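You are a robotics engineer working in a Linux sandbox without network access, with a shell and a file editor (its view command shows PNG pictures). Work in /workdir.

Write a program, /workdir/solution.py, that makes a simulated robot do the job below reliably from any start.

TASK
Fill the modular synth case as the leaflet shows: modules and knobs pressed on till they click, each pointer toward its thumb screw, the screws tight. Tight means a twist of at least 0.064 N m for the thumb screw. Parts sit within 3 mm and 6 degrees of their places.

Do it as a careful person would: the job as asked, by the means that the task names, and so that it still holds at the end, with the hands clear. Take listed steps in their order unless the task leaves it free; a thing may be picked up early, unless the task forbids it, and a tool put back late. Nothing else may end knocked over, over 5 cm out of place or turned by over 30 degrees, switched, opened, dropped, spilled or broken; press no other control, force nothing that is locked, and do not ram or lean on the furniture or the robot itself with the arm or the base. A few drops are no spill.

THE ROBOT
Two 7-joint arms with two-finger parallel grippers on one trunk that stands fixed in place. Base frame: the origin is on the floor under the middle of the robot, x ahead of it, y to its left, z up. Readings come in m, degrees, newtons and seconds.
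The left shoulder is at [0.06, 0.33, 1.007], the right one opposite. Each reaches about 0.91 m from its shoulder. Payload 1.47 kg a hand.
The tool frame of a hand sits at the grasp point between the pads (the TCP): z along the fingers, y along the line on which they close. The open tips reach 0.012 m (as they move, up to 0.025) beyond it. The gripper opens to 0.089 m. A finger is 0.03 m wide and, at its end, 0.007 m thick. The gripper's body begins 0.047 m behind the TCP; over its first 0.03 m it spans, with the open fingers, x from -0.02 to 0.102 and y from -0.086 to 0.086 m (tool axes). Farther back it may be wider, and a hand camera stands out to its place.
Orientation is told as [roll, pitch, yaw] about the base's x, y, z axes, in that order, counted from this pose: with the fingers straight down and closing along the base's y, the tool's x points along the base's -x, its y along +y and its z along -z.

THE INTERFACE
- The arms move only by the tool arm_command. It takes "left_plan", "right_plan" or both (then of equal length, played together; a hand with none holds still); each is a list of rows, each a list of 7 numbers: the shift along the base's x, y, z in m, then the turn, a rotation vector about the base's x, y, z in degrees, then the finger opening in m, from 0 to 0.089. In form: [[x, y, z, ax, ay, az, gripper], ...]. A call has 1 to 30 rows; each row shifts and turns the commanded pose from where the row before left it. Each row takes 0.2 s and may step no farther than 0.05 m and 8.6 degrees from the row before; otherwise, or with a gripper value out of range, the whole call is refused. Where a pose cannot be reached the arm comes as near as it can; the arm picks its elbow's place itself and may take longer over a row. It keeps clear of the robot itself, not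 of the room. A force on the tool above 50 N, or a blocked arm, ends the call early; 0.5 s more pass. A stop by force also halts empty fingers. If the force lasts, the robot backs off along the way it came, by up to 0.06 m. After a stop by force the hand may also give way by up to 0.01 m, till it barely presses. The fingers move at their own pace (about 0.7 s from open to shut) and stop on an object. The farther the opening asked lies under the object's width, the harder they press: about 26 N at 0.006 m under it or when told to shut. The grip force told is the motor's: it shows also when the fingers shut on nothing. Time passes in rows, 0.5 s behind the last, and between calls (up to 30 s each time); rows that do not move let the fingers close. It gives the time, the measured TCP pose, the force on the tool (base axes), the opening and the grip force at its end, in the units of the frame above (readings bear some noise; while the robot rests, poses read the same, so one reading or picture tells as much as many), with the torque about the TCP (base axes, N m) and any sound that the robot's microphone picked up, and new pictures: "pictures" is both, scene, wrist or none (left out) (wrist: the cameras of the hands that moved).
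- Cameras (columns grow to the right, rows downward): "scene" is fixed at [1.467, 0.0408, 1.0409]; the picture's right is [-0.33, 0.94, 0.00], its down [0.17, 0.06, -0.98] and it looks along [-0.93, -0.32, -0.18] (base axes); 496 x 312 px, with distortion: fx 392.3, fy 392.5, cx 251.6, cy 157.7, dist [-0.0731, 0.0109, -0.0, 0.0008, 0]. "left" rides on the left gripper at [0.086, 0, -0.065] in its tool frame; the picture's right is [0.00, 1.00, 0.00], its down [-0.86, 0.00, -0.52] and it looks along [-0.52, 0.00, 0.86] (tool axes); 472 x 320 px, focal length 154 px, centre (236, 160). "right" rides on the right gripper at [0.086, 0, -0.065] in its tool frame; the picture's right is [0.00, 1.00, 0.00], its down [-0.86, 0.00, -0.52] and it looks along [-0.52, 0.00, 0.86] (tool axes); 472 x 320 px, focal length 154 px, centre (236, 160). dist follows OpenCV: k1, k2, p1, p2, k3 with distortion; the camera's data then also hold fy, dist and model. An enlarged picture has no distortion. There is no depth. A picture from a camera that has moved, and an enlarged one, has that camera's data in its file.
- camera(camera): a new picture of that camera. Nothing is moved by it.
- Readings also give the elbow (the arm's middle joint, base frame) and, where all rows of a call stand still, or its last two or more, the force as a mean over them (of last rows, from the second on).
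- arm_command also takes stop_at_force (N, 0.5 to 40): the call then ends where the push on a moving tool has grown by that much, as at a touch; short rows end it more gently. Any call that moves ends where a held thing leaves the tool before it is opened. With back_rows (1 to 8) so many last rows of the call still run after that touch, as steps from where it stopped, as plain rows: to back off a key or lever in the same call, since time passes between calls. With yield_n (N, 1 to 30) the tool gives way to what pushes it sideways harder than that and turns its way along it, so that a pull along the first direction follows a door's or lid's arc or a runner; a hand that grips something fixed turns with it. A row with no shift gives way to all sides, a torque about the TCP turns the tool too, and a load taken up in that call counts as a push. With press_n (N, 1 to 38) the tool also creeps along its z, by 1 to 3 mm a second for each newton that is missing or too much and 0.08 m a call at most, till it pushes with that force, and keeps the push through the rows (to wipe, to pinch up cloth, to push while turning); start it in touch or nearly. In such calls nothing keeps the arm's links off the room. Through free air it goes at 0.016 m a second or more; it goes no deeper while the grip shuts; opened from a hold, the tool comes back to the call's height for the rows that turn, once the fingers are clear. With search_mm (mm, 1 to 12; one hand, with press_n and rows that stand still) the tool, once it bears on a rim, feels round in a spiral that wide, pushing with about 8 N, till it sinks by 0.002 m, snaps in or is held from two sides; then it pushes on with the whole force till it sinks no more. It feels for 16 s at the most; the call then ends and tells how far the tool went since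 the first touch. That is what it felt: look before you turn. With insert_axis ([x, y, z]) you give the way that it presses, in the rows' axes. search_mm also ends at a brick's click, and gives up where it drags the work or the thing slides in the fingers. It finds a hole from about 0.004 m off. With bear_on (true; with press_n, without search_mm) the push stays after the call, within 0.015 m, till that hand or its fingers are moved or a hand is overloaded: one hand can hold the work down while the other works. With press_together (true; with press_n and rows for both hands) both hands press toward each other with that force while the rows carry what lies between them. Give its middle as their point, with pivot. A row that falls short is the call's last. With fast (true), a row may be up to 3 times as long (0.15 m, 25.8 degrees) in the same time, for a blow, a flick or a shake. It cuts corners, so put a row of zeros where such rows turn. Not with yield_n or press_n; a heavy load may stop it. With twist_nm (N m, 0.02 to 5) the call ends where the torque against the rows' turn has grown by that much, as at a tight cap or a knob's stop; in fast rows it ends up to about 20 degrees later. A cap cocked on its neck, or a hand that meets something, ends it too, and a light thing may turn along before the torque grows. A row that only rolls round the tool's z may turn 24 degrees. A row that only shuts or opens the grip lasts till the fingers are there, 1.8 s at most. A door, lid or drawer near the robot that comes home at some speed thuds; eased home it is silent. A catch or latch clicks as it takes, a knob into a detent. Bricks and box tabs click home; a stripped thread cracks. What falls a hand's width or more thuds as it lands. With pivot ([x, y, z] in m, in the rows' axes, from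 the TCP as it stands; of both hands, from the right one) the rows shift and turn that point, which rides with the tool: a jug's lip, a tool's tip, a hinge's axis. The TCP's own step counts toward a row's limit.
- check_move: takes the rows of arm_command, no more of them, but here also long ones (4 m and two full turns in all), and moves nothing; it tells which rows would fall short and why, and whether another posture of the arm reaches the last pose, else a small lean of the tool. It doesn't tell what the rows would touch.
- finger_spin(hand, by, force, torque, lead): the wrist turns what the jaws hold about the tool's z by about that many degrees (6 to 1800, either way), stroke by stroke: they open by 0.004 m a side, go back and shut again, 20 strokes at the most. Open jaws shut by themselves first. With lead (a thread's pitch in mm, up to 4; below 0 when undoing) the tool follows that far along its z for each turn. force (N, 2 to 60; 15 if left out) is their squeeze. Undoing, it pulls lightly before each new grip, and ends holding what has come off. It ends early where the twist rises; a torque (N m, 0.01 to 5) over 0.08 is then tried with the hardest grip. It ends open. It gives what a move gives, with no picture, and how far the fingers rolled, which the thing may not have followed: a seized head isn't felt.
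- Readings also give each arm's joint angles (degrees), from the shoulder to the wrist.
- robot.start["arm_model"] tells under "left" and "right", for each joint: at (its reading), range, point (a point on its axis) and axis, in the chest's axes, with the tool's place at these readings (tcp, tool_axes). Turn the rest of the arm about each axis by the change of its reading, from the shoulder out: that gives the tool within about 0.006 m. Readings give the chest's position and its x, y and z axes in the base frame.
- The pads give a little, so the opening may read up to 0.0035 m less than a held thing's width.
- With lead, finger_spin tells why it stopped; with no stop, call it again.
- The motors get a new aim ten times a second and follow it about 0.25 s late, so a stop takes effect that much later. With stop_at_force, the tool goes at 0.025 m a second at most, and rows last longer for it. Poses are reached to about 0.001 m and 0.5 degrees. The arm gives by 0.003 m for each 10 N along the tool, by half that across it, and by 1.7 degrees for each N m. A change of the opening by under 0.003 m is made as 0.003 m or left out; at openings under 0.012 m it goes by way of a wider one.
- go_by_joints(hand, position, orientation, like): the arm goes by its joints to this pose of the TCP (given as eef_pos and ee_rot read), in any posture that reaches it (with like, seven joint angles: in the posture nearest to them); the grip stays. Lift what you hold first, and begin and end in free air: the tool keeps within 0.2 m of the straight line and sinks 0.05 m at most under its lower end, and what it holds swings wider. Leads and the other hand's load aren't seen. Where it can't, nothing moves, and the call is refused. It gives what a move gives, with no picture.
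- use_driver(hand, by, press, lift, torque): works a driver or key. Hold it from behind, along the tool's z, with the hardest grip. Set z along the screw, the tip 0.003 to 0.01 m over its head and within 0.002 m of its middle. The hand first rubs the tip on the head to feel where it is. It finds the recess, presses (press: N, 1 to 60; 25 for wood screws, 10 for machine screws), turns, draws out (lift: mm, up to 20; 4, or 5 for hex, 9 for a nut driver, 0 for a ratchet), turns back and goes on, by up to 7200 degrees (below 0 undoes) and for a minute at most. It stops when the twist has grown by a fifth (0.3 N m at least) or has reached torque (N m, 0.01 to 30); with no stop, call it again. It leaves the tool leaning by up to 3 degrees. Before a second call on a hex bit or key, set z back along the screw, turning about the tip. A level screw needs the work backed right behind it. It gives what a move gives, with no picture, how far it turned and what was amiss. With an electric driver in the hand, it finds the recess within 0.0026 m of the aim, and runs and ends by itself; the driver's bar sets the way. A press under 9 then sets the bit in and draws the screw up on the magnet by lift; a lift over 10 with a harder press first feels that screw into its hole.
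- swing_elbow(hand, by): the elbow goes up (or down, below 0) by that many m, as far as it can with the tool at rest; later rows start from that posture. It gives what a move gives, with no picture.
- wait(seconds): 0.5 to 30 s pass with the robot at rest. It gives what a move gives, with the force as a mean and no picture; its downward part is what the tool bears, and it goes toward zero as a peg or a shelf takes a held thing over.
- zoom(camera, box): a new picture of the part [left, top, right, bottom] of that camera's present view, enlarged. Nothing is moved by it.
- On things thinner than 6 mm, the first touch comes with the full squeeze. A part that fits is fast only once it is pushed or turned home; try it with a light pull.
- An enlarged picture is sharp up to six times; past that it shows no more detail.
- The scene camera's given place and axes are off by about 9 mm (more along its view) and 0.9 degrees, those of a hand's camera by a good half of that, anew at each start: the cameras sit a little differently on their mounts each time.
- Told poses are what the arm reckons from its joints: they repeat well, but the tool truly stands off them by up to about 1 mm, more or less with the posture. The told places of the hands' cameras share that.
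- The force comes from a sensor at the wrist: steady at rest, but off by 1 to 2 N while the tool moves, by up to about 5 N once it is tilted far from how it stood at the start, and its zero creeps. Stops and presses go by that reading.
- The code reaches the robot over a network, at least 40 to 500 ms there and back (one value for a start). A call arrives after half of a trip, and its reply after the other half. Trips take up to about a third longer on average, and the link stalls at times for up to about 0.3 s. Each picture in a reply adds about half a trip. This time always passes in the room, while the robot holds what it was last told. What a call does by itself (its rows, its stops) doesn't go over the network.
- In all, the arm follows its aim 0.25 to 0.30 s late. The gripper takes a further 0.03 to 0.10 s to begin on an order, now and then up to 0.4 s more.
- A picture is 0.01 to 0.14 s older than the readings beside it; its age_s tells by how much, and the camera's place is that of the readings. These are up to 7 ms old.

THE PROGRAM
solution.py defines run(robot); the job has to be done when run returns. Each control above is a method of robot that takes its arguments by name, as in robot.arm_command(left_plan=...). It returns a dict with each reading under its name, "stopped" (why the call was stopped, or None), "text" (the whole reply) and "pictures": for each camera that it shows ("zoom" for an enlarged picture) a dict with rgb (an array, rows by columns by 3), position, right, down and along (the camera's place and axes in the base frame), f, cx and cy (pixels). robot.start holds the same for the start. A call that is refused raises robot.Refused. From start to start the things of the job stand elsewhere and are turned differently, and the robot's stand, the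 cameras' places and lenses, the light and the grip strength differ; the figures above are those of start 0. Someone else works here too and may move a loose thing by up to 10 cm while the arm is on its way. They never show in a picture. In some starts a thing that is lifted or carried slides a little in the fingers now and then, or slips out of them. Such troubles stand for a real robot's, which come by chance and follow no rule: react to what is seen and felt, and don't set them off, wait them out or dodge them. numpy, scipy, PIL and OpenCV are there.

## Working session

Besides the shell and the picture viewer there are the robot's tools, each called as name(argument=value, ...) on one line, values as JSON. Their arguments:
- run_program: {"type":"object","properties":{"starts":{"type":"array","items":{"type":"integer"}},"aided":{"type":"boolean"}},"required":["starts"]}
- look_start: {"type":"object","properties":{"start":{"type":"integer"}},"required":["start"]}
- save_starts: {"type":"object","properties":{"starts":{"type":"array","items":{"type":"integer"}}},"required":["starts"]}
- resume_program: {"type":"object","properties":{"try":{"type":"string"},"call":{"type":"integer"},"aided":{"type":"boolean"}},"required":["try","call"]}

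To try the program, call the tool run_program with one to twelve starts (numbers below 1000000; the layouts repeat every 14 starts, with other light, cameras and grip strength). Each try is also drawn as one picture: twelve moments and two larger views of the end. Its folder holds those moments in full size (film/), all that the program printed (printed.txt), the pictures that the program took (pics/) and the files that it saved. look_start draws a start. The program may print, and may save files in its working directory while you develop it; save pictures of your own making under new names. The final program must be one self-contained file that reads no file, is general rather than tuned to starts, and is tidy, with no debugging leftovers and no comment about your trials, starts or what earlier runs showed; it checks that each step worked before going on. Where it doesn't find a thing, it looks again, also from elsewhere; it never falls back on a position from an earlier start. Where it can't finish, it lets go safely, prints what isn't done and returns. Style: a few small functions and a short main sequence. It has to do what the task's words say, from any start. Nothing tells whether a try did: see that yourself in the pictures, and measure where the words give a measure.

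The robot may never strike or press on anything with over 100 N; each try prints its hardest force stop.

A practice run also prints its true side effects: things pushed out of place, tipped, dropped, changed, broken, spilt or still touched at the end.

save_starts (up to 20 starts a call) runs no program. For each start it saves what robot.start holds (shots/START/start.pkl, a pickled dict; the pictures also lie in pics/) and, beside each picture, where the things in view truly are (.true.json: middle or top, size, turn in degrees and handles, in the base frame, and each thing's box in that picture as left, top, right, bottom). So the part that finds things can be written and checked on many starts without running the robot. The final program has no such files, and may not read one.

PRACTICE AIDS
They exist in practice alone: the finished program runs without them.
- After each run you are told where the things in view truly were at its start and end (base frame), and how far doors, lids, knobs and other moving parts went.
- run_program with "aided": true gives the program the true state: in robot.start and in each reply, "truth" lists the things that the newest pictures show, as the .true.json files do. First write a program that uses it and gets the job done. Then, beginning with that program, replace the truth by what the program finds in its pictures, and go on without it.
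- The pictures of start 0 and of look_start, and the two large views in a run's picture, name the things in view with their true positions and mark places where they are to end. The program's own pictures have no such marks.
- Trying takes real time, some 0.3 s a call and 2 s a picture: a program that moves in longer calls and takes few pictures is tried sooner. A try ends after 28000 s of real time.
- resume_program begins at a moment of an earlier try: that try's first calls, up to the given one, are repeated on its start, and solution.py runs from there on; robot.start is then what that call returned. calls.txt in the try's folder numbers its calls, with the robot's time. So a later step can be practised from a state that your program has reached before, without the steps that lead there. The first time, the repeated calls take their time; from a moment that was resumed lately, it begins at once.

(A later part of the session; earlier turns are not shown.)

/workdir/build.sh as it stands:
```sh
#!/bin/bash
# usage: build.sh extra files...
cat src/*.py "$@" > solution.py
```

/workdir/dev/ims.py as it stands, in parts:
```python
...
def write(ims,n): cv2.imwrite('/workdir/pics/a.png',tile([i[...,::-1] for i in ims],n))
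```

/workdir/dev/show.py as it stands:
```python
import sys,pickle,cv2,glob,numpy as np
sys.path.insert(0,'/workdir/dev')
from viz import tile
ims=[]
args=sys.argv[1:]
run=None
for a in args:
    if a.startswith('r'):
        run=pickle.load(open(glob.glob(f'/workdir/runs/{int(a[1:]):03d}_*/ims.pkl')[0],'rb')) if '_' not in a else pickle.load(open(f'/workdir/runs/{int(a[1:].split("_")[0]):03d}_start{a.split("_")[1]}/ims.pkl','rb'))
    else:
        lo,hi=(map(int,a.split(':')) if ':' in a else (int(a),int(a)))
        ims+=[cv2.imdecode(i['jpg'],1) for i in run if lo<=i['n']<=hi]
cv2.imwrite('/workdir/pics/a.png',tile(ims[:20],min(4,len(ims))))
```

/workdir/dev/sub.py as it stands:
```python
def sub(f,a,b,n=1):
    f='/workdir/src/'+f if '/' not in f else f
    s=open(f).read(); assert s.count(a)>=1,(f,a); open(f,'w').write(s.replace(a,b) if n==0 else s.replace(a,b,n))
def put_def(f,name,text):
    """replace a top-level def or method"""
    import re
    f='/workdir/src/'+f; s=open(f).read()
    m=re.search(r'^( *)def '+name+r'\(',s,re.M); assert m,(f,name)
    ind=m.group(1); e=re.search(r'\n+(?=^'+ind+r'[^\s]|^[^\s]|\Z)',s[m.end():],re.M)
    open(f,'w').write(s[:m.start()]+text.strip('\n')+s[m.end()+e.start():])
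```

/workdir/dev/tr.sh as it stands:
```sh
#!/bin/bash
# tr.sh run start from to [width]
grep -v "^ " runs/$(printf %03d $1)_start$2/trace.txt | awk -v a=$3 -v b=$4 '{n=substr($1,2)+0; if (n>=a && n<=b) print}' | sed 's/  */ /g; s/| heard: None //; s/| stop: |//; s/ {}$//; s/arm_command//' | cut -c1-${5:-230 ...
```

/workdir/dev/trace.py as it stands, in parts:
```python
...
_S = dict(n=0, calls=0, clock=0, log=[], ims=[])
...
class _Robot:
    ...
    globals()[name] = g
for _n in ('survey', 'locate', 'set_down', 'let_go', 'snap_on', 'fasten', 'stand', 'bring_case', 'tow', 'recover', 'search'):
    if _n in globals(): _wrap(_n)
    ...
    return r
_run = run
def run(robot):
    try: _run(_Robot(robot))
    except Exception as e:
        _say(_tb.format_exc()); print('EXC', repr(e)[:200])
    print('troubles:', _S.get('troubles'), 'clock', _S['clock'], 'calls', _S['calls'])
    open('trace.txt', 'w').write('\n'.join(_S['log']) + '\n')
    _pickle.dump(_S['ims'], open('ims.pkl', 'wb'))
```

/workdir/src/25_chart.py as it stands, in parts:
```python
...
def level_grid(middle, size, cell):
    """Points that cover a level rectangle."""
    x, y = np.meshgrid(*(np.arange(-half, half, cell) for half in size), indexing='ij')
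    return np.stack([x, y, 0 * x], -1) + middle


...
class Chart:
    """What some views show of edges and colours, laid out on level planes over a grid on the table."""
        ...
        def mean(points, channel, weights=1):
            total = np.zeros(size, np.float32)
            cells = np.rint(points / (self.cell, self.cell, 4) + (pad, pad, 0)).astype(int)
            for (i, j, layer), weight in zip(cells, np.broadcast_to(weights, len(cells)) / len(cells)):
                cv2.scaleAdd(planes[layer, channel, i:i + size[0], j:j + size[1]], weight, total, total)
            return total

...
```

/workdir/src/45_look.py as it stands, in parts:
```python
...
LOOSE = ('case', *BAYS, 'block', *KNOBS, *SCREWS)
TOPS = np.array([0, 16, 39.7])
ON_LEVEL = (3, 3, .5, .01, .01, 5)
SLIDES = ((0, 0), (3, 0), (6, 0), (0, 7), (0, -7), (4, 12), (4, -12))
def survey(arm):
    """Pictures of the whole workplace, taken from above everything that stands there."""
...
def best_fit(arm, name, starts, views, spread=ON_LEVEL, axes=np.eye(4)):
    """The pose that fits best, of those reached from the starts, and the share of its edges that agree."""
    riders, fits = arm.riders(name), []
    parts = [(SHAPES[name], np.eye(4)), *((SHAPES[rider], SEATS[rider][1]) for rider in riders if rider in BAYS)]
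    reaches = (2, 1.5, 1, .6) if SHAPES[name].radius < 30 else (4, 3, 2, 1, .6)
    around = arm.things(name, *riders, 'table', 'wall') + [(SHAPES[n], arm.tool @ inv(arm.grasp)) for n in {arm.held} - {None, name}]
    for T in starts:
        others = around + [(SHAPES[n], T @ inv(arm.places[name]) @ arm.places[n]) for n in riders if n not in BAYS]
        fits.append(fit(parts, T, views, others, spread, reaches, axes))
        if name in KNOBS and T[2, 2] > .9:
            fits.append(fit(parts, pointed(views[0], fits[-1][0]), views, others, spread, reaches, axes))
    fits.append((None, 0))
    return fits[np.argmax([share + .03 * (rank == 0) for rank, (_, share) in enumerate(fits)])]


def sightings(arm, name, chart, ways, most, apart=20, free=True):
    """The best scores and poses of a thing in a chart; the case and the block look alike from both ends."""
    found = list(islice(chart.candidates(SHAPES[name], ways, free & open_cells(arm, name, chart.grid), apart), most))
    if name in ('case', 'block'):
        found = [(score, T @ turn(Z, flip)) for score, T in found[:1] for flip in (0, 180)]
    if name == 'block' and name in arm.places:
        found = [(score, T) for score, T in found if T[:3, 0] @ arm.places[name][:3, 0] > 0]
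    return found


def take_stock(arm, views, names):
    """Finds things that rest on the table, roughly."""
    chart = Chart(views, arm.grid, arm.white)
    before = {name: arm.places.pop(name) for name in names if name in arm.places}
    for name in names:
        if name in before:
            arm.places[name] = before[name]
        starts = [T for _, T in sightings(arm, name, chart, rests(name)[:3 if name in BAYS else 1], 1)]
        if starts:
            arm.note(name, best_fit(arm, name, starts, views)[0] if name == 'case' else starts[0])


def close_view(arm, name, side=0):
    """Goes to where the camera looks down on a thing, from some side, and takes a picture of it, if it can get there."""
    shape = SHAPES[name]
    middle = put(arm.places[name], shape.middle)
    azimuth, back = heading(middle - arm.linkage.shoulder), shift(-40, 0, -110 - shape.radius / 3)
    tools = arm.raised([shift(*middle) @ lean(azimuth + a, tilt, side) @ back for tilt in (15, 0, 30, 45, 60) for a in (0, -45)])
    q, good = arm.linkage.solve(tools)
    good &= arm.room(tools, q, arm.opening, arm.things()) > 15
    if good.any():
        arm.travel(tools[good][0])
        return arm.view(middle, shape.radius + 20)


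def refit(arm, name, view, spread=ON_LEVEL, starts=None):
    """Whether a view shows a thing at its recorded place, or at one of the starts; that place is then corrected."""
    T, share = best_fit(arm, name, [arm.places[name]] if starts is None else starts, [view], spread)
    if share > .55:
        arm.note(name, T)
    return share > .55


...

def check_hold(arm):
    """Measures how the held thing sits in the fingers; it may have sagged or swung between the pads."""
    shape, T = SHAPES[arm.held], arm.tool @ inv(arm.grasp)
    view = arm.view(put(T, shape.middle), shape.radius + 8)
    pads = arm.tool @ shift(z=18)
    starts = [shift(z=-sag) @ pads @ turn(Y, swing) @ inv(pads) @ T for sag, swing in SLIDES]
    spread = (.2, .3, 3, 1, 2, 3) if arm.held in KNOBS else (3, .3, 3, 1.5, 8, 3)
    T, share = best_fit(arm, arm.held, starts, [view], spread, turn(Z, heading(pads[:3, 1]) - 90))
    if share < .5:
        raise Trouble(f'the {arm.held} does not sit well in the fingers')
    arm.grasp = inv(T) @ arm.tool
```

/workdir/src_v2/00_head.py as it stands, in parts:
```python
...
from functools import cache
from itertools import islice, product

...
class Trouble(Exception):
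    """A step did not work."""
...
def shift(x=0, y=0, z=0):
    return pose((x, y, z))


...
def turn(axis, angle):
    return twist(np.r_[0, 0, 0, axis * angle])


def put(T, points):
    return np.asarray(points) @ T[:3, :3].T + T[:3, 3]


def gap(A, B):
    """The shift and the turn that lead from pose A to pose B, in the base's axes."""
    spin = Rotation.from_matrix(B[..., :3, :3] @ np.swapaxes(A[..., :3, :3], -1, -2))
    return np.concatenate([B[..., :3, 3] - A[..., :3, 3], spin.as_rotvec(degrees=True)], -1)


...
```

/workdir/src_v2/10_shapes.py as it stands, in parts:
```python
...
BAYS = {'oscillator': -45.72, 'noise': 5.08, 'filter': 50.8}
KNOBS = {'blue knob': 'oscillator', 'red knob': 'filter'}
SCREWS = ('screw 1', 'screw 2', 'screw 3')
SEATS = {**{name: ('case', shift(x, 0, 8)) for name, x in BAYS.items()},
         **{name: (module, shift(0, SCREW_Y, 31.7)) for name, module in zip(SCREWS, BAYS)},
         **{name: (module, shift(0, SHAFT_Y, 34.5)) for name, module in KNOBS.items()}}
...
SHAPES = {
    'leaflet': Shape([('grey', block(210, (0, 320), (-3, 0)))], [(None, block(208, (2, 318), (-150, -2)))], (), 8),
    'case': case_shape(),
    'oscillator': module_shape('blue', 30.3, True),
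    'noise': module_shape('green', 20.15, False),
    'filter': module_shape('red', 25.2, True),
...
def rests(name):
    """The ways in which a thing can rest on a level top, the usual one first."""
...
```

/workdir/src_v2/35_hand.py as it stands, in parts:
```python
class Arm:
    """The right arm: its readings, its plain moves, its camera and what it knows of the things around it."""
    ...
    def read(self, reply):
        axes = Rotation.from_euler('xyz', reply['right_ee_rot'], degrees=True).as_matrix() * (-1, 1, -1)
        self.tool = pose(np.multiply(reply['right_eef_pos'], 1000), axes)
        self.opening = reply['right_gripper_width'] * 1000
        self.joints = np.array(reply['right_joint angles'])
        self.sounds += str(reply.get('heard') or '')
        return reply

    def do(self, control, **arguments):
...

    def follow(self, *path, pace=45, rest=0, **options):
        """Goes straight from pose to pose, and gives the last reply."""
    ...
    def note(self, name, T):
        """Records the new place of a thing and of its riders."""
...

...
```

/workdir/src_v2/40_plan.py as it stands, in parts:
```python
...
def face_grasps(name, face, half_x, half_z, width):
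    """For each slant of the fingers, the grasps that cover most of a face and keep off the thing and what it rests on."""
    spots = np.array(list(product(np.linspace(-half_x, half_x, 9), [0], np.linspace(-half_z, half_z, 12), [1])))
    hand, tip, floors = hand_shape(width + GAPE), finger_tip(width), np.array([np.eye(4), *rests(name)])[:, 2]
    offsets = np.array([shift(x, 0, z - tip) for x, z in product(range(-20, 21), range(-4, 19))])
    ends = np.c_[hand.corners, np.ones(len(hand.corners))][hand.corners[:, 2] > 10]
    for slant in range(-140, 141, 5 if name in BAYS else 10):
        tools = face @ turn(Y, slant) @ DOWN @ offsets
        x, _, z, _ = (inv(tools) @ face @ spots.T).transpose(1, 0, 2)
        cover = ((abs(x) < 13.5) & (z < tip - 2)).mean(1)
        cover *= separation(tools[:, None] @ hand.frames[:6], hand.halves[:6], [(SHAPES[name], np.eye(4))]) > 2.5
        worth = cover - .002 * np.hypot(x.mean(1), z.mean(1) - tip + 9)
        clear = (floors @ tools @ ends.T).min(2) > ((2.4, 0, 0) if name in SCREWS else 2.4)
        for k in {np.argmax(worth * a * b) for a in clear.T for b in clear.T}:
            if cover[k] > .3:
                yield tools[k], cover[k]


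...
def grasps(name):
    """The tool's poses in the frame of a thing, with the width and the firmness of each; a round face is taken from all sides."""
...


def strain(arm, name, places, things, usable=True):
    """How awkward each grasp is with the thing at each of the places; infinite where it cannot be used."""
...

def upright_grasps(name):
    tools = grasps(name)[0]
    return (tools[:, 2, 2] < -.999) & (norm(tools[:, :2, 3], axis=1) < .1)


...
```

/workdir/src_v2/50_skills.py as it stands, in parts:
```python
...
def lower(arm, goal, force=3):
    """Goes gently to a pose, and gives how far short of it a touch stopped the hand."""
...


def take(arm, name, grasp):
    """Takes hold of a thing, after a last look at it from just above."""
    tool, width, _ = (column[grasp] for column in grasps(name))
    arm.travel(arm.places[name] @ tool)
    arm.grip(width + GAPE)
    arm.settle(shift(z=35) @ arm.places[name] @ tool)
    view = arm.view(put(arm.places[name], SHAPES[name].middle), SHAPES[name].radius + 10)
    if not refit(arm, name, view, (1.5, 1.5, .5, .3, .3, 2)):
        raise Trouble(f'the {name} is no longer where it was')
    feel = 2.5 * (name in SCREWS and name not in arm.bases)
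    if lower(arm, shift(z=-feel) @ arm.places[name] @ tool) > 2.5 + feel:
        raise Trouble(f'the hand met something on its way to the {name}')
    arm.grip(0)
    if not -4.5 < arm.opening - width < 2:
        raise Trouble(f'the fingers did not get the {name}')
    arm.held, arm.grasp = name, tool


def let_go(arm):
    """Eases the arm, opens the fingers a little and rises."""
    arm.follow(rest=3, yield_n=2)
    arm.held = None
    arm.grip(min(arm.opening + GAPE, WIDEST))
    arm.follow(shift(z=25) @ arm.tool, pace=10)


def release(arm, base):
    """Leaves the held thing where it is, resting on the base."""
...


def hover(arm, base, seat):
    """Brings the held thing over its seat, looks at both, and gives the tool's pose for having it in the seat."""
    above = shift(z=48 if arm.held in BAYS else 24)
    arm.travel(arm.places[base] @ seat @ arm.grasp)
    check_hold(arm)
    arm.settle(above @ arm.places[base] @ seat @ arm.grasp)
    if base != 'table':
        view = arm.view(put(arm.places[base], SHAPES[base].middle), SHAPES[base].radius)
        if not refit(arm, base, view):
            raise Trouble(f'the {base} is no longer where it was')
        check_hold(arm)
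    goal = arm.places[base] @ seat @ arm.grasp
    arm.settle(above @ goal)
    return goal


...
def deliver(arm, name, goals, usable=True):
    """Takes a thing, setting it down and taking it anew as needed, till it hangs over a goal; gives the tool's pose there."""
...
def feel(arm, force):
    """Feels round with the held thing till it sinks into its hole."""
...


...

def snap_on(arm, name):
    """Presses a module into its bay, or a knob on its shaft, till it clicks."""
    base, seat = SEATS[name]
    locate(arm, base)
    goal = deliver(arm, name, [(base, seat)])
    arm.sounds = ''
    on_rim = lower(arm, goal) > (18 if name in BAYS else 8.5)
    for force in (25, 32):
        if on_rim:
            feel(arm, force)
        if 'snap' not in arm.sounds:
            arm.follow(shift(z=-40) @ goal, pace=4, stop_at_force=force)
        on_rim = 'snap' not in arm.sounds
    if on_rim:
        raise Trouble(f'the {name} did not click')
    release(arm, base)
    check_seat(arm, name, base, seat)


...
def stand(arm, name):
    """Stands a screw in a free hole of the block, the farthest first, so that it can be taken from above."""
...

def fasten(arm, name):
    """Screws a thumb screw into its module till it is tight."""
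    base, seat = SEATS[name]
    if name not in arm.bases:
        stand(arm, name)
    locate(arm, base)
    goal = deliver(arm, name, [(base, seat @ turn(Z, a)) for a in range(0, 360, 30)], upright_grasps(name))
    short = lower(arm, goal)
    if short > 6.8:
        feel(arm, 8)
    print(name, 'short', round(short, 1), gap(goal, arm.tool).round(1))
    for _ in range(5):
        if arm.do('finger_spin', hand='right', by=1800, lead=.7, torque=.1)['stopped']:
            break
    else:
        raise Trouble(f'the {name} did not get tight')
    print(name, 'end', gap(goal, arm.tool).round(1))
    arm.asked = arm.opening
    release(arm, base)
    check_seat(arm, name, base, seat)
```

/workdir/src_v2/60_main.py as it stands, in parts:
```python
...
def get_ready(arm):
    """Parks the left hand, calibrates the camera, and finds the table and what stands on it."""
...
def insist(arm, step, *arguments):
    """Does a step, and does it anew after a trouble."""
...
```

```bash
cd /workdir && cat > /tmp/ed.py <<'E'
import sys; sys.path.insert(0,'dev')
from sub import *
import re
sub('00_head.py','from itertools import islice, product','from itertools import chain, islice, product')
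# ---- grasps
sub('40_plan.py','yield tools[k], cover[k]','yield tools[k], cover[k] / (1 + (x[k].mean() / 14) ** 2)')
put_def('40_plan.py','upright_grasps','''
def axial_grasps(name, slant):
    """Which grasps have a round thing in the middle of the pads, and slant from its axis by no more than that."""
    things = inv(grasps(name)[0])
    return (things[:, 2, 2] < -np.cos(np.radians(slant))) & (abs((things @ (0, 0, 8, 1))[:, 0]) < 3)
''')
# ---- looking
s=open('src/45_look.py').read()
a=s.index('def take_stock'); b=s.index('def close_view')
s=s[:a]+'''def ranked(arm, name, views, found):
    """The poses of the sightings, the likeliest first; a screw is too small for its edges to be told in a survey."""
    worth = [score * (1 if name in SCREWS else best_fit(arm, name, [T], views)[1] ** 2) for score, T in found]
    return [found[k][1] for k in np.argsort(worth)[::-1]]


def take_stock(arm, views, names):
    """Finds things that rest on the table, roughly."""
    chart = Chart(views, arm.grid, arm.white)
    before = {name: arm.places.pop(name) for name in names if name in arm.places}
    for name in names:
        if name in before:
            arm.places[name] = before[name]
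        found = sightings(arm, name, chart, rests(name)[:3 if name in BAYS else 1], 1 if name == 'leaflet' else 10)
        for T in ranked(arm, name, views, found)[:1]:
            arm.note(name, best_fit(arm, name, [T], views)[0] if name == 'case' else T)


'''+s[b:]
a=s.index('def refit'); b=s.index('def check_hold')
s=s[:a]+'''def refit(arm, name, view, spread):
    """Corrects the recorded place of a thing by a view, which has to show it there."""
    T, share = best_fit(arm, name, [arm.places[name]], [view], spread)
    if share < .55:
        raise Trouble(f'the {name} is no longer where it was')
    arm.note(name, T)


def recognise(arm, name, view):
    """The pose near its recorded place at which a close view shows a thing best, and the share of its edges that agree."""
    shape, T = SHAPES[name], arm.places[name]
    if name in arm.bases:
        return best_fit(arm, name, [T], [view], IN_PLACE)
    tops = arm.grid[0, 0, 2] + TOPS
    middle = np.r_[put(T, shape.middle)[:2], tops[np.argmin(abs(tops - put(T, shape.corners)[:, 2].min()))]]
    grid = level_grid(middle, [shape.radius + 25] * 2, 1 if shape.radius < 30 else 2)
    found = sightings(arm, name, Chart([view], grid, arm.white), rests(name), 5, shape.radius / 12, norm(grid - middle, axis=2) < 30)
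    return best_fit(arm, name, [start for _, start in found], [view])


def confirm(arm, name, guesses, sure, fair=.55):
    """Whether a thing is near one of the guessed poses; has a close look at each, from two sides, till it is sure."""
    best = None
    for T in guesses:
        arm.note(name, T)
        for view in filter(None, (close_view(arm, name, side) for side in (0, 60))):
            T, share = recognise(arm, name, view)
            if share > sure:
                arm.note(name, T)
                return True
            if share > fair:
                best, fair = T, share
    if best is not None:
        arm.note(name, best)
    return best is not None


def guesses(arm, name):
    """Where a loose thing may be: at its recorded place, else at the likeliest spots on the table and on top of the other things."""
    if name in arm.places:
        yield arm.places[name]
    views, found = survey(arm), []
    if arm.failures > 1:
        take_stock(arm, views, [other for other in LOOSE if other not in (*arm.bases, name)])
    for top in TOPS[:1 if name in ('case', 'block') else 3]:
        found += sightings(arm, name, Chart(views, arm.grid + top * Z, arm.white), rests(name), 8)
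    yield from ranked(arm, name, views, found)[:5]


def locate(arm, name):
    """Measures the place of a thing, and searches for it where it is not."""
    if name in arm.bases:
        if confirm(arm, name, [arm.places[name]], .55):
            return
        locate(arm, arm.bases[name])
        if confirm(arm, name, [arm.places[name]], .55):
            return
        del arm.bases[name]
    if not confirm(arm, name, guesses(arm, name), .7):
        raise Trouble(f'the {name} was not found')


'''+s[b:]+'\n'
s=s.replace("ON_LEVEL = (3, 3, .5, .01, .01, 5)","ON_LEVEL, IN_PLACE = (3, 3, .5, .01, .01, 5), (1, 1, .2, .01, .01, 2)")
s=s.replace("def sightings(arm, name, chart, ways, most, apart=20, free=True):","def sightings(arm, name, chart, ways, most, apart=25, free=True):")
s=s.replace("reaches = (2, 1.5, 1, .6) if SHAPES[name].radius < 30 else","reaches = (2, 1.5, 1, .6) if SHAPES[name].radius < 30 or name in arm.bases else")
open('src/45_look.py','w').write(s)
sub('00_head.py','from itertools import chain, islice, product','from itertools import islice, product')
# ---- skills
sub('50_skills.py','''    view = arm.view(put(arm.places[name], SHAPES[name].middle), SHAPES[name].radius + 10)
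    if not refit(arm, name, view, (1.5, 1.5, .5, .3, .3, 2)):
        raise Trouble(f'the {name} is no longer where it was')
''','''    refit(arm, name, arm.view(put(arm.places[name], SHAPES[name].middle), SHAPES[name].radius + 10), IN_PLACE)
''')
sub('50_skills.py','''        view = arm.view(put(arm.places[base], SHAPES[base].middle), SHAPES[base].radius)
        if not refit(arm, base, view):
            raise Trouble(f'the {base} is no longer where it was')
''','''        refit(arm, base, arm.view(put(arm.places[base], SHAPES[base].middle), SHAPES[base].radius), IN_PLACE)
''')
put_def('50_skills.py','snap_on','''
def snap_on(arm, name):
    """Presses a module into its bay, or a knob on its shaft, till it clicks."""
    base, seat = SEATS[name]
    locate(arm, 'case')
    goal = deliver(arm, name, [(base, seat)], name in BAYS or axial_grasps(name, 45))
    arm.sounds = ''
    on_rim = lower(arm, goal) > (18 if name in BAYS else 8.5)
    for force in (25, 32):
        if on_rim:
            feel(arm, force)
        if 'snap' not in arm.sounds:
            arm.follow(shift(z=-40) @ goal, pace=4, stop_at_force=force)
        on_rim = 'snap' not in arm.sounds
    if on_rim:
        raise Trouble(f'the {name} did not click')
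    release(arm, base)
''')
put_def('50_skills.py','check_seat','''
def check_seat(arm, name):
    """Looks whether a part is in its seat, and gives by how much it is turned there."""
    base, seat = SEATS[name]
    locate(arm, 'case')
    arm.note(name, arm.places[base] @ seat)
    if not confirm(arm, name, [arm.places[name]], .55):
        del arm.bases[name]
        raise Trouble(f'the {name} is not in its seat')
    return gap(arm.places[base] @ seat, arm.places[name])[5]
''')
put_def('50_skills.py','fasten','''
def fasten(arm, name):
    """Screws a thumb screw into its module till it is tight."""
    base, seat = SEATS[name]
    if name not in arm.bases:
        stand(arm, name)
    locate(arm, 'case')
    goal = deliver(arm, name, [(base, seat @ turn(Z, a)) for a in range(0, 360, 30)], axial_grasps(name, 1))
    if lower(arm, goal) > 7:
        feel(arm, 8)
        if gap(goal, arm.tool)[2] > 6.3:
            raise Trouble(f'the {name} did not find its hole')
    for _ in range(5):
        stopped = arm.do('finger_spin', hand='right', by=1800, lead=.7, torque=.1)['stopped']
        if 'rose to the torque' in str(stopped):
            return release(arm, base)
        if arm.opening < 5:
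            break
    raise Trouble(f'the {name} did not get tight')
''')
sub('50_skills.py','''    arm.follow(rest=3, yield_n=2)
    arm.held = None''','''    arm.follow(rest=3, yield_n=2)
    arm.held = None''')
s=open('src/60_main.py').read()
s=s[:s.index('def run')]+'''def mount(arm, name):
    """Puts a part in its seat, unless it is there, and checks it."""
    if arm.bases.get(name) != SEATS[name][0]:
        (fasten if name in SCREWS else snap_on)(arm, name)
    check_seat(arm, name)


def run(robot):
    arm = Arm(robot)
    get_ready(arm)
    for name in BAYS:
        insist(arm, mount, name)
    for name in SCREWS:
        insist(arm, stand, name)
    insist(arm, bring_case)
    for name in (*SCREWS, *KNOBS):
        insist(arm, mount, name)
'''
open('src/60_main.py','w').write(s)
E
python /tmp/ed.py; python - <<'E'
import sys; sys.path.insert(0,'/workdir/dev')
from lib import *
for n in ('screw 1','blue knob','noise'):
    G,w,f=grasps(n);print(n,len(G),np.unique(f.round(2)))
for n,sl in (('screw 1',1),('blue knob',45)):
    G,w,f=grasps(n);m=axial_grasps(n,sl);I=inv(G[m])
    print(n,m.sum(),np.unique(np.c_[np.degrees(np.arccos(-I[:,2,2])),abs((I@(0,0,8,1))[:,0]),(I@(0,0,8,1))[:,2],w[m],f[m]].round(1),axis=0))
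E
```

```text
screw 1 2770 [0.21 0.23 0.24 0.25 0.27 0.28 0.29 0.3  0.34 0.35 0.36 0.37 0.38 0.41 0.45 0.47 0.5  0.51 0.53 0.54 0.55 0.58 0.63 0.64 0.66 0.67 0.71 0.75 0.8  0.84 0.89 0.92 0.96 0.98 0.99 1.  ]
blue knob 2842 [0.27 0.31 0.33 0.35 0.37 0.38 0.39 0.41 0.42 0.43 0.44 0.45 0.46 0.47 0.48 0.49 0.5  0.51 0.53 0.55 0.57 0.59 0.62 0.66 0.71 0.75 0.8  0.84 0.89 0.92 0.96 0.98 0.99 1.  ]
noise 412 [0.13 0.15 0.16 0.2  0.21 0.22 0.23 0.24 0.25 0.27 0.28 0.3  0.31 0.32 0.33 0.36 0.37 0.38 0.39 0.4  0.41 0.42 0.44 0.45 0.46 0.47 0.49 0.5  0.52 0.53 0.54 0.55 0.56 0.58 0.59 0.6  0.61 0.62 0.63
 0.66 0.67 0.74 0.75]
screw 1 48 [[ 0.   0.  14.8 16.   1. ]
 [ 0.   0.  19.8 16.   0.7]]
blue knob 288 [[ 0.   0.  14.8 20.   1. ]
 [ 0.   0.  19.8 20.   0.8]
 [10.   0.1 14.8 20.   1. ]
 [20.   0.8 14.8 20.   1. ]
 [30.   0.7 13.7 20.   1. ]
 [30.   0.8 13.7 20.   1. ]
 [30.   2.2 11.7 20.   1. ]
 [40.   0.3 11.7 20.   1. ]
 [40.   1.7 13.7 20.   1. ]]
```

```bash
cd /workdir && cat > /tmp/ed.py <<'E'
import sys; sys.path.insert(0,'dev')
from sub import *
sub('50_skills.py',"""            return release(arm, base)
        if arm.opening < 5:""","""            arm.asked = arm.opening
            return release(arm, base)
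        if arm.opening < 5:""")
sub('dev/trace.py',"'tow', 'recover', 'search'):","'tow', 'recover', 'check_seat'):")
sub('dev/trace.py',"_run = run\n",'''_Arm = Arm
class Arm(_Arm):
    def __init__(s, r): super().__init__(r); _S['arm'] = s
_survey = survey
def survey(arm):
    views = _survey(arm)
    _S.setdefault('surveys', []).append(dict(call=_S['calls'], views=views))
    return views
_check_seat = check_seat
def check_seat(arm, name):
    r = _check_seat(arm, name); b, S = SEATS[name]
    _S.setdefault('seats', {})[name] = gap(arm.places[b] @ S, arm.places[name])[[0, 1, 5]].round(1).tolist()
    return r
def _post(arm): pass
_run = run
''')
sub('dev/trace.py',"    try: _run(_Robot(robot))\n","    try: _run(_Robot(robot)); _post(_S['arm'])\n")
sub('dev/trace.py',"    print('troubles:'","    print(_S.get('seats'))\n    print('troubles:'")
sub('dev/trace.py',"    _pickle.dump(_S['ims'], open('ims.pkl', 'wb'))","""    _pickle.dump(_S['ims'], open('ims.pkl', 'wb'))
    _pickle.dump([dict(call=s['call'], views=[dict(raw=cv2.imencode('.jpg', v.rgb.astype(np.uint8)[..., ::-1], [1, 95])[1], f=v.f, centre=v.centre, camera=v.camera, tool=v.hand[1], opening=88) for v in s['views']]) for s in _S.get('surveys', [])], open('surveys.pkl', 'wb'))""")
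E
python /tmp/ed.py; cat > dev/post1.py <<'E'

def _regrip(arm, name, slant):
    cost = strain(arm, name, [arm.places[name]], arm.things(name), axial_grasps(name, slant))[0]
    take(arm, name, cost.argmin())
def _post(arm):
    name = 'screw 2'
    _regrip(arm, name, 1)
    A = arm.tool; r0 = arm.follow(rest=3)
    r = arm.follow(arm.tool @ turn(Z, 20), pace=1, twist_nm=.09)
    print('screw twist', r['stopped'], gap(A, arm.tool)[5].round(1), r0['right_torque'], r['right_torque'], r.get('heard'))
    let_go(arm)
    name = 'blue knob'
    print('before', check_seat(arm, name).round(1))
    _regrip(arm, name, 1)
    A = arm.tool; r0 = arm.follow(rest=3)
    r = arm.follow(arm.tool @ turn(Z, 12), pace=1, twist_nm=.06)
    print('knob twist', r['stopped'], gap(A, arm.tool)[5].round(1), r0['right_torque'], r['right_torque'], r.get('heard'))
    let_go(arm)
    print('after', check_seat(arm, name).round(1))
    name = 'red knob'
    _regrip(arm, name, 1)
    A = arm.tool
    r = arm.follow(shift(z=14) @ arm.tool, pace=1, stop_at_force=8)
    print('knob pull', r['stopped'], gap(A, arm.tool)[2].round(1), r['right_contact_force'], r.get('heard'))
    arm.follow(A, pace=2, stop_at_force=25)
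    let_go(arm)
E
./build.sh dev/trace.py dev/post1.py && python -c "import solution"
```

```text
(no output)
```

run_program(starts=[5,0,3,6,1,8])

```text
start 5: the program ran to its end; ended at 1172 s after 447 calls; force stops 0; side effects: none; picture: runs/020_start5/film.png
truly, at the start (base frame, m): modular synth case middle [0.702, -0.209, 0.752], turned -97.0 degrees; oscillator module middle [0.558, -0.258, 0.756], turned 178.0 degrees; noise module middle [0.906, -0.16, 0.75], turned 165.0 degrees; filter module middle [0.457, -0.199, 0.756], turned -157.0 degrees; thumb screw middle [0.438, -0.4, 0.738], turned 27.0 degrees; thumb screw middle [0.47, -0.304, 0.738], turned -146.0 degrees; thumb screw middle [0.729, -0.389, 0.738], turned 85.0 degrees; blue knob middle [0.49, -0.42, 0.738], turned 94.0 degrees; red knob middle [0.573, -0.455, 0.738], turned 151.0 degrees; screw block middle [0.525, -0.372, 0.738], turned 180.0 degrees; modular synth leaflet middle [0.69, -0.584, 0.863], turned 180.0 degrees
truly, at the end (base frame, m): modular synth case middle [0.683, -0.21, 0.752], turned -98.0 degrees; oscillator module middle [0.689, -0.165, 0.764], turned -98.0 degrees; noise module middle [0.683, -0.215, 0.765], turned -98.0 degrees; filter module middle [0.676, -0.261, 0.764], turned -98.0 degrees; thumb screw middle [0.732, -0.268, 0.773], turned 115.0 degrees; thumb screw middle [0.745, -0.173, 0.773], turned 127.0 degrees; thumb screw middle [0.738, -0.223, 0.773], turned 118.0 degrees; blue knob middle [0.707, -0.167, 0.781], turned -96.0 degrees; red knob middle [0.694, -0.263, 0.781], turned -95.0 degrees; screw block middle [0.525, -0.372, 0.738], turned 180.0 degrees; modular synth leaflet middle [0.69, -0.584, 0.863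], turned 180.0 degrees; scrap tray middle [1.025, -0.375, 0.742], turned 180.0 degrees; thumb nut middle [1.118, -0.249, 0.842], turned 180.0 degrees
screw twist stopped in row 3 (right hand): the torque grew by the amount asked; the commanded pose is now the measured one -0.7 [-0.21, 0.14, 0.01] [-0.13, 0.17, -0.05] None
before 1.3
knob twist stopped in row 3 (right hand): the torque grew by the amount asked; the commanded pose is now the measured one -0.5 [-0.16, 0.05, -0.01] [-0.1, 0.08, -0.04] None
after 1.4
knob pull stopped in row 7 (right hand): the force on the tool changed by as much as was asked; the commanded pose now lies on the row's line, as far along as the tool got 0.2 [0.2, 1.2, 0.1] None
{'oscillator': [0.1, 0.4, 0.2], 'noise': [-0.2, -0.2, -0.1], 'filter': [0.7, 0.5, -0.0], 'screw 1': [0.7, 0.4, -0.1], 'screw 2': [0.3, -0.4, 0.1], 'screw 3': [0.5, 0.6, 0.3], 'blue knob': [0.7, 1.0, 1.4], 'red knob': [-0.1, 0.2, 2.0]}
troubles: None clock 1172.2 calls 447

start 0: the program ran to its end; ended at 1293 s after 472 calls; force stops 0; side effects: none; picture: runs/020_start0/film.png
truly, at the start (base frame, m): modular synth case middle [0.758, -0.198, 0.752], turned -63.0 degrees; oscillator module middle [0.587, -0.245, 0.756], turned -178.0 degrees; noise module middle [0.921, -0.282, 0.756], turned 174.0 degrees; filter module middle [0.479, -0.23, 0.756], turned -155.0 degrees; thumb screw middle [0.628, -0.421, 0.738], turned -29.0 degrees; thumb screw middle [0.679, -0.392, 0.738], turned 66.0 degrees; thumb screw middle [0.578, -0.42, 0.738], turned 106.0 degrees; blue knob middle [0.499, -0.454, 0.738], turned 6.0 degrees; red knob middle [0.422, -0.411, 0.738], turned -91.0 degrees; screw block middle [0.525, -0.372, 0.738],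 turned 180.0 degrees; modular synth leaflet middle [0.693, -0.582, 0.863], turned -180.0 degrees
truly, at the end (base frame, m): modular synth case middle [0.681, -0.188, 0.752], turned -64.0 degrees; oscillator module middle [0.661, -0.147, 0.764], turned -64.0 degrees; noise module middle [0.684, -0.193, 0.766], turned -63.0 degrees; filter module middle [0.704, -0.234, 0.764], turned -63.0 degrees; thumb screw middle [0.711, -0.123, 0.773], turned 116.0 degrees; thumb screw middle [0.734, -0.168, 0.773], turned 123.0 degrees; thumb screw middle [0.754, -0.209, 0.773], turned 115.0 degrees; blue knob middle [0.677, -0.139, 0.781], turned -71.0 degrees; red knob middle [0.72, -0.226, 0.781], turned -62.0 degrees; screw block middle [0.522, -0.372, 0.738], turned 180.0 degrees; modular synth leaflet middle [0.693, -0.582, 0.863], turned -180.0 degrees; scrap tray middle [1.025, -0.375, 0.742], turned 180.0 degrees; thumb nut middle [1.118, -0.249, 0.842], turned 180.0 degrees
screw twist stopped in row 3 (right hand): the torque grew by the amount asked; the commanded pose is now the measured one -2.1 [0.0, -0.03, 0.05] [0.0, -0.05, 0.0] None
before -6.3
knob twist stopped in row 3 (right hand): the torque grew by the amount asked; the commanded pose is now the measured one -0.6 [-0.03, -0.05, 0.02] [-0.02, -0.02, 0.02] pop
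after -6.5
knob pull stopped in row 7 (right hand): the force on the tool changed by as much as was asked; the commanded pose now lies on the row's line, as far along as the tool got 0.2 [-1.0, 0.4, -0.5] None
{'oscillator': [0.2, 0.2, -0.0], 'noise': [-0.2, 0.0, -0.2], 'filter': [-0.3, -0.3, 0.0], 'screw 1': [0.6, 0.4, -0.0], 'screw 2': [0.8, 1.5, -0.2], 'screw 3': [0.8, 0.4, -0.2], 'blue knob': [0.9, 0.1, -6.5], 'red knob': [0.8, -0.1, 1.5]}
troubles: ['[69] go_by_joints was refused: it found no way there; nothing moved'] clock 1293.0 calls 472

start 3: the program ran to its end; ended at 887 s after 411 calls; force stops 0; side effects: none; picture: runs/020_start3/film.png
truly, at the start (base frame, m): modular synth case middle [0.741, -0.107, 0.752], turned 2.0 degrees; oscillator module middle [0.569, -0.068, 0.756], turned -177.0 degrees; noise module middle [0.71, -0.235, 0.75], turned 87.0 degrees; filter module middle [0.489, -0.065, 0.756], turned -176.0 degrees; thumb screw middle [0.832, -0.312, 0.738], turned -153.0 degrees; thumb screw middle [0.56, -0.341, 0.738], turned -165.0 degrees; thumb screw middle [0.471, -0.328, 0.738], turned -176.0 degrees; blue knob middle [0.441, -0.37, 0.738], turned 97.0 degrees; red knob middle [0.722, -0.298, 0.738], turned 63.0 degrees; modular synth leaflet middle [0.69, -0.484, 0.863], turned 180.0 degrees; screw block middle [0.525, -0.272, 0.738], turned 180.0 degrees
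truly, at the end (base frame, m): modular synth case middle [0.662, -0.123, 0.752], turned 1.0 degrees; oscillator module middle [0.616, -0.124, 0.764], turned 1.0 degrees; noise module middle [0.667, -0.123, 0.765], turned 1.0 degrees; filter module middle [0.713, -0.122, 0.764], turned 1.0 degrees; thumb screw middle [0.615, -0.068, 0.773], turned 108.0 degrees; thumb screw middle [0.657, -0.041, 0.74], turned 69.0 degrees; thumb screw middle [0.488, -0.274, 0.748], turned 78.0 degrees; blue knob middle [0.441, -0.37, 0.738], turned 97.0 degrees; red knob middle [0.722, -0.298, 0.738], turned 63.0 degrees; screw block middle [0.524, -0.273, 0.738], turned 180.0 degrees; modular synth leaflet middle [0.69, -0.484, 0.863], turned 180.0 degrees
EXC Trouble('no grasp takes the screw 2 there')
{'oscillator': [0.3, -0.0, 0.2], 'noise': [0.1, -0.1, 0.2], 'filter': [1.1, -0.1, -0.2], 'screw 1': [1.7, 0.9, 0.3]}
troubles: ['[120] the filter is no longer where it was', '[362] the screw 2 did not get tight', '[371] no grasp takes the screw 2 there', '[379] no grasp takes the screw 2 there', '[387] no grasp takes the screw 2 there', '[395] no grasp takes the screw 2 there', '[403] no grasp takes the screw 2 there', '[411] no grasp takes the screw 2 there'] clock 886.7 calls 411

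start 6: the program ran to its end; ended at 971 s after 456 calls; force stops 0; side effects: module screw1 is still touched; picture: runs/020_start6/film.png
truly, at the start (base frame, m): modular synth case middle [0.748, -0.199, 0.752], turned -168.0 degrees; oscillator module middle [0.553, -0.169, 0.756], turned 177.0 degrees; noise module middle [0.929, -0.27, 0.756], turned 180.0 degrees; filter module middle [0.491, 0.006, 0.756], turned 157.0 degrees; thumb screw middle [0.532, -0.348, 0.738], turned -129.0 degrees; thumb screw middle [0.578, -0.328, 0.738], turned 161.0 degrees; thumb screw middle [0.718, -0.077, 0.738], turned -29.0 degrees; blue knob middle [0.703, -0.348, 0.738], turned -123.0 degrees; red knob middle [0.419, -0.259, 0.738], turned 69.0 degrees; modular synth leaflet middle [0.69, -0.484, 0.863], turned 180.0 degrees; screw block middle [0.525, -0.272, 0.738], turned 180.0 degrees
truly, at the end (base frame, m): modular synth case middle [0.696, -0.159, 0.752], turned -169.0 degrees; oscillator module middle [0.741, -0.15, 0.764], turned -169.0 degrees; noise module middle [0.691, -0.161, 0.766], turned -169.0 degrees; filter module middle [0.646, -0.169, 0.764], turned -169.0 degrees; thumb screw middle [0.701, -0.216, 0.796], turned 101.0 degrees; thumb screw middle [0.752, -0.205, 0.773], turned -58.0 degrees; thumb screw middle [0.49, -0.272, 0.748], turned 103.0 degrees; blue knob middle [0.703, -0.348, 0.738], turned -123.0 degrees; red knob middle [0.419, -0.259, 0.738], turned 69.0 degrees; screw block middle [0.527, -0.272, 0.738], turned 180.0 degrees; modular synth leaflet middle [0.69, -0.484, 0.863], turned 180.0 degrees; scrap tray middle [1.025, -0.275, 0.742], turned 180.0 degrees; thumb nut middle [1.118, -0.149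, 0.842], turned -180.0 degrees
EXC Trouble('the noise is no longer where it was')
{'oscillator': [0.3, 0.1, 0.5], 'noise': [0.5, 0.0, -0.0], 'filter': [0.5, -0.0, -0.2], 'screw 1': [0.5, 0.3, 0.1]}
troubles: ['[294] the noise is no longer where it was', '[321] the noise is no longer where it was', '[346] the noise is no longer where it was', '[375] the noise is no longer where it was', '[404] the noise is no longer where it was', '[429] the noise is no longer where it was', '[456] the noise is no longer where it was'] clock 970.9 calls 456

start 1: the program ran to its end; ended at 1063 s after 411 calls; force stops 0; side effects: none; picture: runs/020_start1/film.png
truly, at the start (base frame, m): modular synth case middle [0.744, -0.173, 0.752], turned -169.0 degrees; oscillator module middle [0.559, -0.117, 0.756], turned -179.0 degrees; noise module middle [0.93, -0.301, 0.756], turned -180.0 degrees; filter module middle [0.486, -0.121, 0.756], turned -180.0 degrees; thumb screw middle [0.475, -0.331, 0.738], turned 64.0 degrees; thumb screw middle [0.589, -0.328, 0.738], turned -140.0 degrees; thumb screw middle [0.528, -0.02, 0.738], turned -18.0 degrees; blue knob middle [0.772, -0.345, 0.738], turned -62.0 degrees; red knob middle [0.708, -0.346, 0.738], turned 49.0 degrees; modular synth leaflet middle [0.69, -0.484, 0.863], turned 180.0 degrees; screw block middle [0.525, -0.272, 0.738], turned 180.0 degrees
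truly, at the end (base frame, m): modular synth case middle [0.706, -0.169, 0.752], turned -175.0 degrees; oscillator module middle [0.751, -0.165, 0.764], turned -176.0 degrees; noise module middle [0.701, -0.17, 0.765], turned -175.0 degrees; filter module middle [0.655, -0.173, 0.764], turned -175.0 degrees; thumb screw middle [0.706, -0.225, 0.773], turned 92.0 degrees; thumb screw middle [0.756, -0.221, 0.773], turned 112.0 degrees; thumb screw middle [0.66, -0.229, 0.773], turned 103.0 degrees; blue knob middle [0.752, -0.183, 0.781], turned -175.0 degrees; red knob middle [0.657, -0.191, 0.781], turned -175.0 degrees; screw block middle [0.525, -0.272, 0.738], turned -180.0 degrees; modular synth leaflet middle [0.69, -0.484, 0.863], turned 180.0 degrees; scrap tray middle [1.025, -0.275, 0.742], turned 180.0 degrees
screw twist stopped in row 2 (right hand): the torque grew by the amount asked; the commanded pose is now the measured one -0.5 [0.03, -0.02, -0.01] [0.02, -0.02, -0.07] None
before -0.3
knob twist stopped in row 3 (right hand): the torque grew by the amount asked; the commanded pose is now the measured one -0.7 [0.02, 0.01, 0.05] [0.02, 0.0, -0.01] pop
after -0.6
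knob pull stopped in row 6 (right hand): the force on the tool changed by as much as was asked; the commanded pose now lies on the row's line, as far along as the tool got 0.2 [-1.1, 0.2, 0.3] None
{'oscillator': [-0.5, -0.3, 0.2], 'noise': [0.2, 0.2, 0.0], 'filter': [0.0, -0.1, -0.7], 'screw 1': [1.3, -0.2, 0.1], 'screw 2': [1.5, 0.1, 0.1], 'screw 3': [0.7, -0.3, -0.1], 'blue knob': [-0.0, -0.4, -0.6], 'red knob': [0.2, 0.5, 0.1]}
troubles: None clock 1063.3 calls 411

start 8: the program ran to its end; ended at 1548 s after 703 calls; force stops 0; side effects: none; picture: runs/020_start8/film.png
truly, at the start (base frame, m): modular synth case middle [0.726, -0.079, 0.752], turned 77.0 degrees; oscillator module middle [0.583, -0.073, 0.756], turned 176.0 degrees; noise module middle [0.87, -0.296, 0.75], turned 112.0 degrees; filter module middle [0.458, -0.156, 0.756], turned 170.0 degrees; thumb screw middle [0.556, 0.036, 0.738], turned 178.0 degrees; thumb screw middle [0.632, -0.282, 0.738], turned -8.0 degrees; thumb screw middle [0.761, -0.349, 0.738], turned -48.0 degrees; blue knob middle [0.726, -0.268, 0.738], turned 171.0 degrees; red knob middle [0.626, -0.339, 0.738], turned 124.0 degrees; screw block middle [0.525, -0.272, 0.738], turned 180.0 degrees; modular synth leaflet middle [0.7, -0.484, 0.863], turned 180.0 degrees
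truly, at the end (base frame, m): modular synth case middle [0.726, -0.079, 0.752], turned 77.0 degrees; oscillator module middle [0.716, -0.124, 0.764], turned 77.0 degrees; noise module middle [0.728, -0.074, 0.764], turned 77.0 degrees; filter module middle [0.738, -0.03, 0.765], turned 77.0 degrees; thumb screw middle [0.53, -0.152, 0.74], turned 32.0 degrees; thumb screw middle [0.525, -0.272, 0.748], turned 106.0 degrees; thumb screw middle [0.489, -0.272, 0.748], turned 149.0 degrees; blue knob middle [0.726, -0.268, 0.738], turned 171.0 degrees; red knob middle [0.626, -0.339, 0.738], turned 124.0 degrees; screw block middle [0.525, -0.272, 0.738], turned 180.0 degrees; modular synth leaflet middle [0.697, -0.493, 0.863], turned -178.0 degrees
EXC Trouble('no grasp takes the screw 3 there')
{'oscillator': [-0.1, 0.5, 0.1], 'noise': [0.2, 0.2, -0.1], 'filter': [0.1, 0.5, 0.3]}
troubles: ['[89] the noise is no longer where it was', '[226] a move was stopped in row 13 : the held thing left the tool', '[272] no grasp takes the screw 1 there', '[326] no grasp takes the screw 2 there', '[336] no grasp takes the screw 2 there', '[384] the screw 2 is no longer where it was', '[501] no grasp takes the screw 3 there', '[530] no grasp takes the screw 3 there', '[559] no grasp takes the screw 3 there', '[569] no grasp takes the screw 3 there', '[614] no grasp takes the screw 3 there', '[658] no grasp takes the screw 3 there', '[703] no grasp takes the screw 3 there'] clock 1547.7 calls 703
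```

```bash
cd /workdir && n=$(grep -m1 "snap_on blue" runs/020_start0/trace.txt | sed 's/\[\([0-9]*\).*/\1/'); dev/tr.sh 20 0 $n $((n+26)) 260 | grep  "plan\|fit\|stop:" | grep -v yield; echo; dev/tr.sh 20 3 335 372 260 | grep  "plan\|fit\|stop:"| grep -v yield; echo;  dev/tr.sh 20 6 272 295 200 | grep  "plan\|fit\|stop:"| grep -v yield
```

```text
[368 t1119] fit 121 screw 3 0.84 [ 753.9 -209.2 771.3] d [ 0.8 0.4 0.1 0. -0. -0.2]
[370 t1121] fit 122 case 0.97 [ 681.2 -188.4 751.1] d [ 0.2 0.3 -0. 0. 0. -0. ]
[372 t1126] fit 123 blue knob 0.99 [ 499.2 -453.7 738.3] d [ 2.1 1.2 -1.3 0. -0. -20.2]
[372 t1126] plan blue knob w20 c0.75 t0@12 > t0@138 oscillator [ 676.4 -140. 799.2] True 0.4s
[378 t1138] fit 124 blue knob 1.00 [ 499.6 -454.3 738.4] d [ 0.3 -0.6 0.1 -0. 0. 0.5]
[384 t1151] fit 125 blue knob held 0.95 [ 677.8 -139.9 812.9] d [-0. 0.1 -0.5 0. 0.1 0.1]
[388 t1156] fit 126 oscillator 0.92 [ 660.2 -147.4 763.1] d [-0.1 0.7 0.2 0. 0. -0.3]
[389 t1156] fit 127 blue knob held 0.93 [ 675.9 -140.6 804.6] d [-0. -0. -0. -0. 0.1 0.2]
[391 t1160] *  {'stop_at_force': 3} | stop: stopped in row 6 : touch F [2.3, 0.4, -1.8] T [0.04, -0.05, 0.02] p [0.677, -0.1394, 0.8026] w 0.0199 q [27.0, 45.0, -13.6, 80.5, 11.7, 55.3, 14.7]
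[392 t1163] *  {'stop_at_force': 25} | stop: stopped in row 8 : touch | heard: snap F [-1.0, -0.2, 2.1] T [-0.04, 0.02, 0.04] p [0.679, -0.1394, 0.7955] w 0.0196 q [26.8, 45.7, -13.3, 80.5, 11.6, 54.0, 14.6]

[338 t771] fit 126 case 0.96 [ 661.4 -123.5 751.2] d [-0.2 0. -0.1 -0. -0. -0. ]
[340 t773] fit 127 screw 1 0.99 [615.6 -68.3 771.6] d [ 1.7 0.9 0.1 -0. 0. 0.3]
[342 t775] fit 128 case 0.96 [ 661.5 -123.3 751.3] d [0.1 0.2 0. 0. 0. 0.1]
[344 t778] fit 129 screw 2 1.00 [ 524.3 -273.7 747.6] d [-0.4 -0.4 0. 0. -0. 0.4]
[344 t778] plan screw 2 w16 c0.67 t0@24 > t0@13 noise [665.8 -66.9 796.9] True 0.4s
[348 t784] fit 130 screw 2 0.95 [ 524. -273.7 747.7] d [-0.3 0. 0.1 -0. 0. -0. ]
[354 t794] fit 131 screw 2 held 0.88 [665.9 -66.4 795.3] d [-0.1 -0.1 0.6 -0.2 -0. 0.5]
[356 t796] fit 132 noise 0.56 [ 666.7 -123.8 763.5] d [-0.1 -0.9 0.1 -0. 0. -0.2]
[357 t796] fit 133 screw 2 held 0.88 [665.8 -66.9 796.1] d [ 0. -0. 0. -0.1 -0. 0.6]
[361 t801] *  {'stop_at_force': 3} | stop: stopped in row 6 : touch F [1.0, 1.5, -3.8] T [-0.06, 0.12, 0.0] p [0.6658, -0.0676, 0.8015] w 0.016 q [19.8, 47.9, 5.4, 74.4, -4.8, 57.6, -3.5]
[362 t821] * finger_spin {'hand': 'right', 'by': 1800, 'lead': 0.7, 'torque': 0.1} | stop: the grip shut on nothing F [0.9, 0.1, 0.1] T [-0.02, 0.12, 0.0] p [0.6658, -0.0689, 0.803] w 0.0 q [19.2, 47.3, 6.1, 75.4, -5.7, 57.0, -3.0] {'fingers rolled': 180.0, 's
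[369 t830] fit 134 block 1.00 [ 524.1 -273.5 737. ] d [-0.6 -0.1 -0.1 -0. 0. -0.2]
[371 t833] fit 135 screw 2 0.93 [657. -41.6 740.1] d [ -9. 27.4 2.7 -106.4 34.9 106.4]
[371 t833] plan screw 2 none

[275 t681] fit 100 case 0.92 [ 695.3 -159. 751.7] d [-0.2 -0.2 -0.1 0. 0. 0.1]
[277 t684] fit 101 screw 1 0.71 [ 752. -204.7 772. ] d [ 0.5 0.3 0.1 -0. 0. 0.1]
[279 t686] fit 102 case 0.91 [ 695.6 -158.8 751.6] d [ 0.3 0.2 -0. -0. 0. -0. ]
[281 t690] fit 103 screw 2 0.79 [ 524.7 -272.2 748. ] d [-0.4 -0.2 0.1 0. -0. 0. ]
[281 t690] plan screw 2 w16 c0.67 t0@177 > t0@15 noise [ 701.3 -215.4 797.2] True 0.4s
[285 t696] fit 104 screw 2 0.95 [ 524.5 -272.2 748. ] d [-0.2 0. 0.1 0. -0. 0.4]
[291 t707] fit 105 screw 2 held 0.86 [ 702.1 -214.4 795.4] d [ 0.8 0.3 0.5 0.1 0.2 -0.4]
[294 t710] fit 106 noise 0.46 [ 690.1 -160.7 763.8] d [ 0.1 -0.2 0. 0. 0. -0.1]
```

```bash
cd /workdir && python dev/show.py r20_0 125:129 r20_3 130:135 r20_6 105:106 110:116
```

```text
(no output)
```

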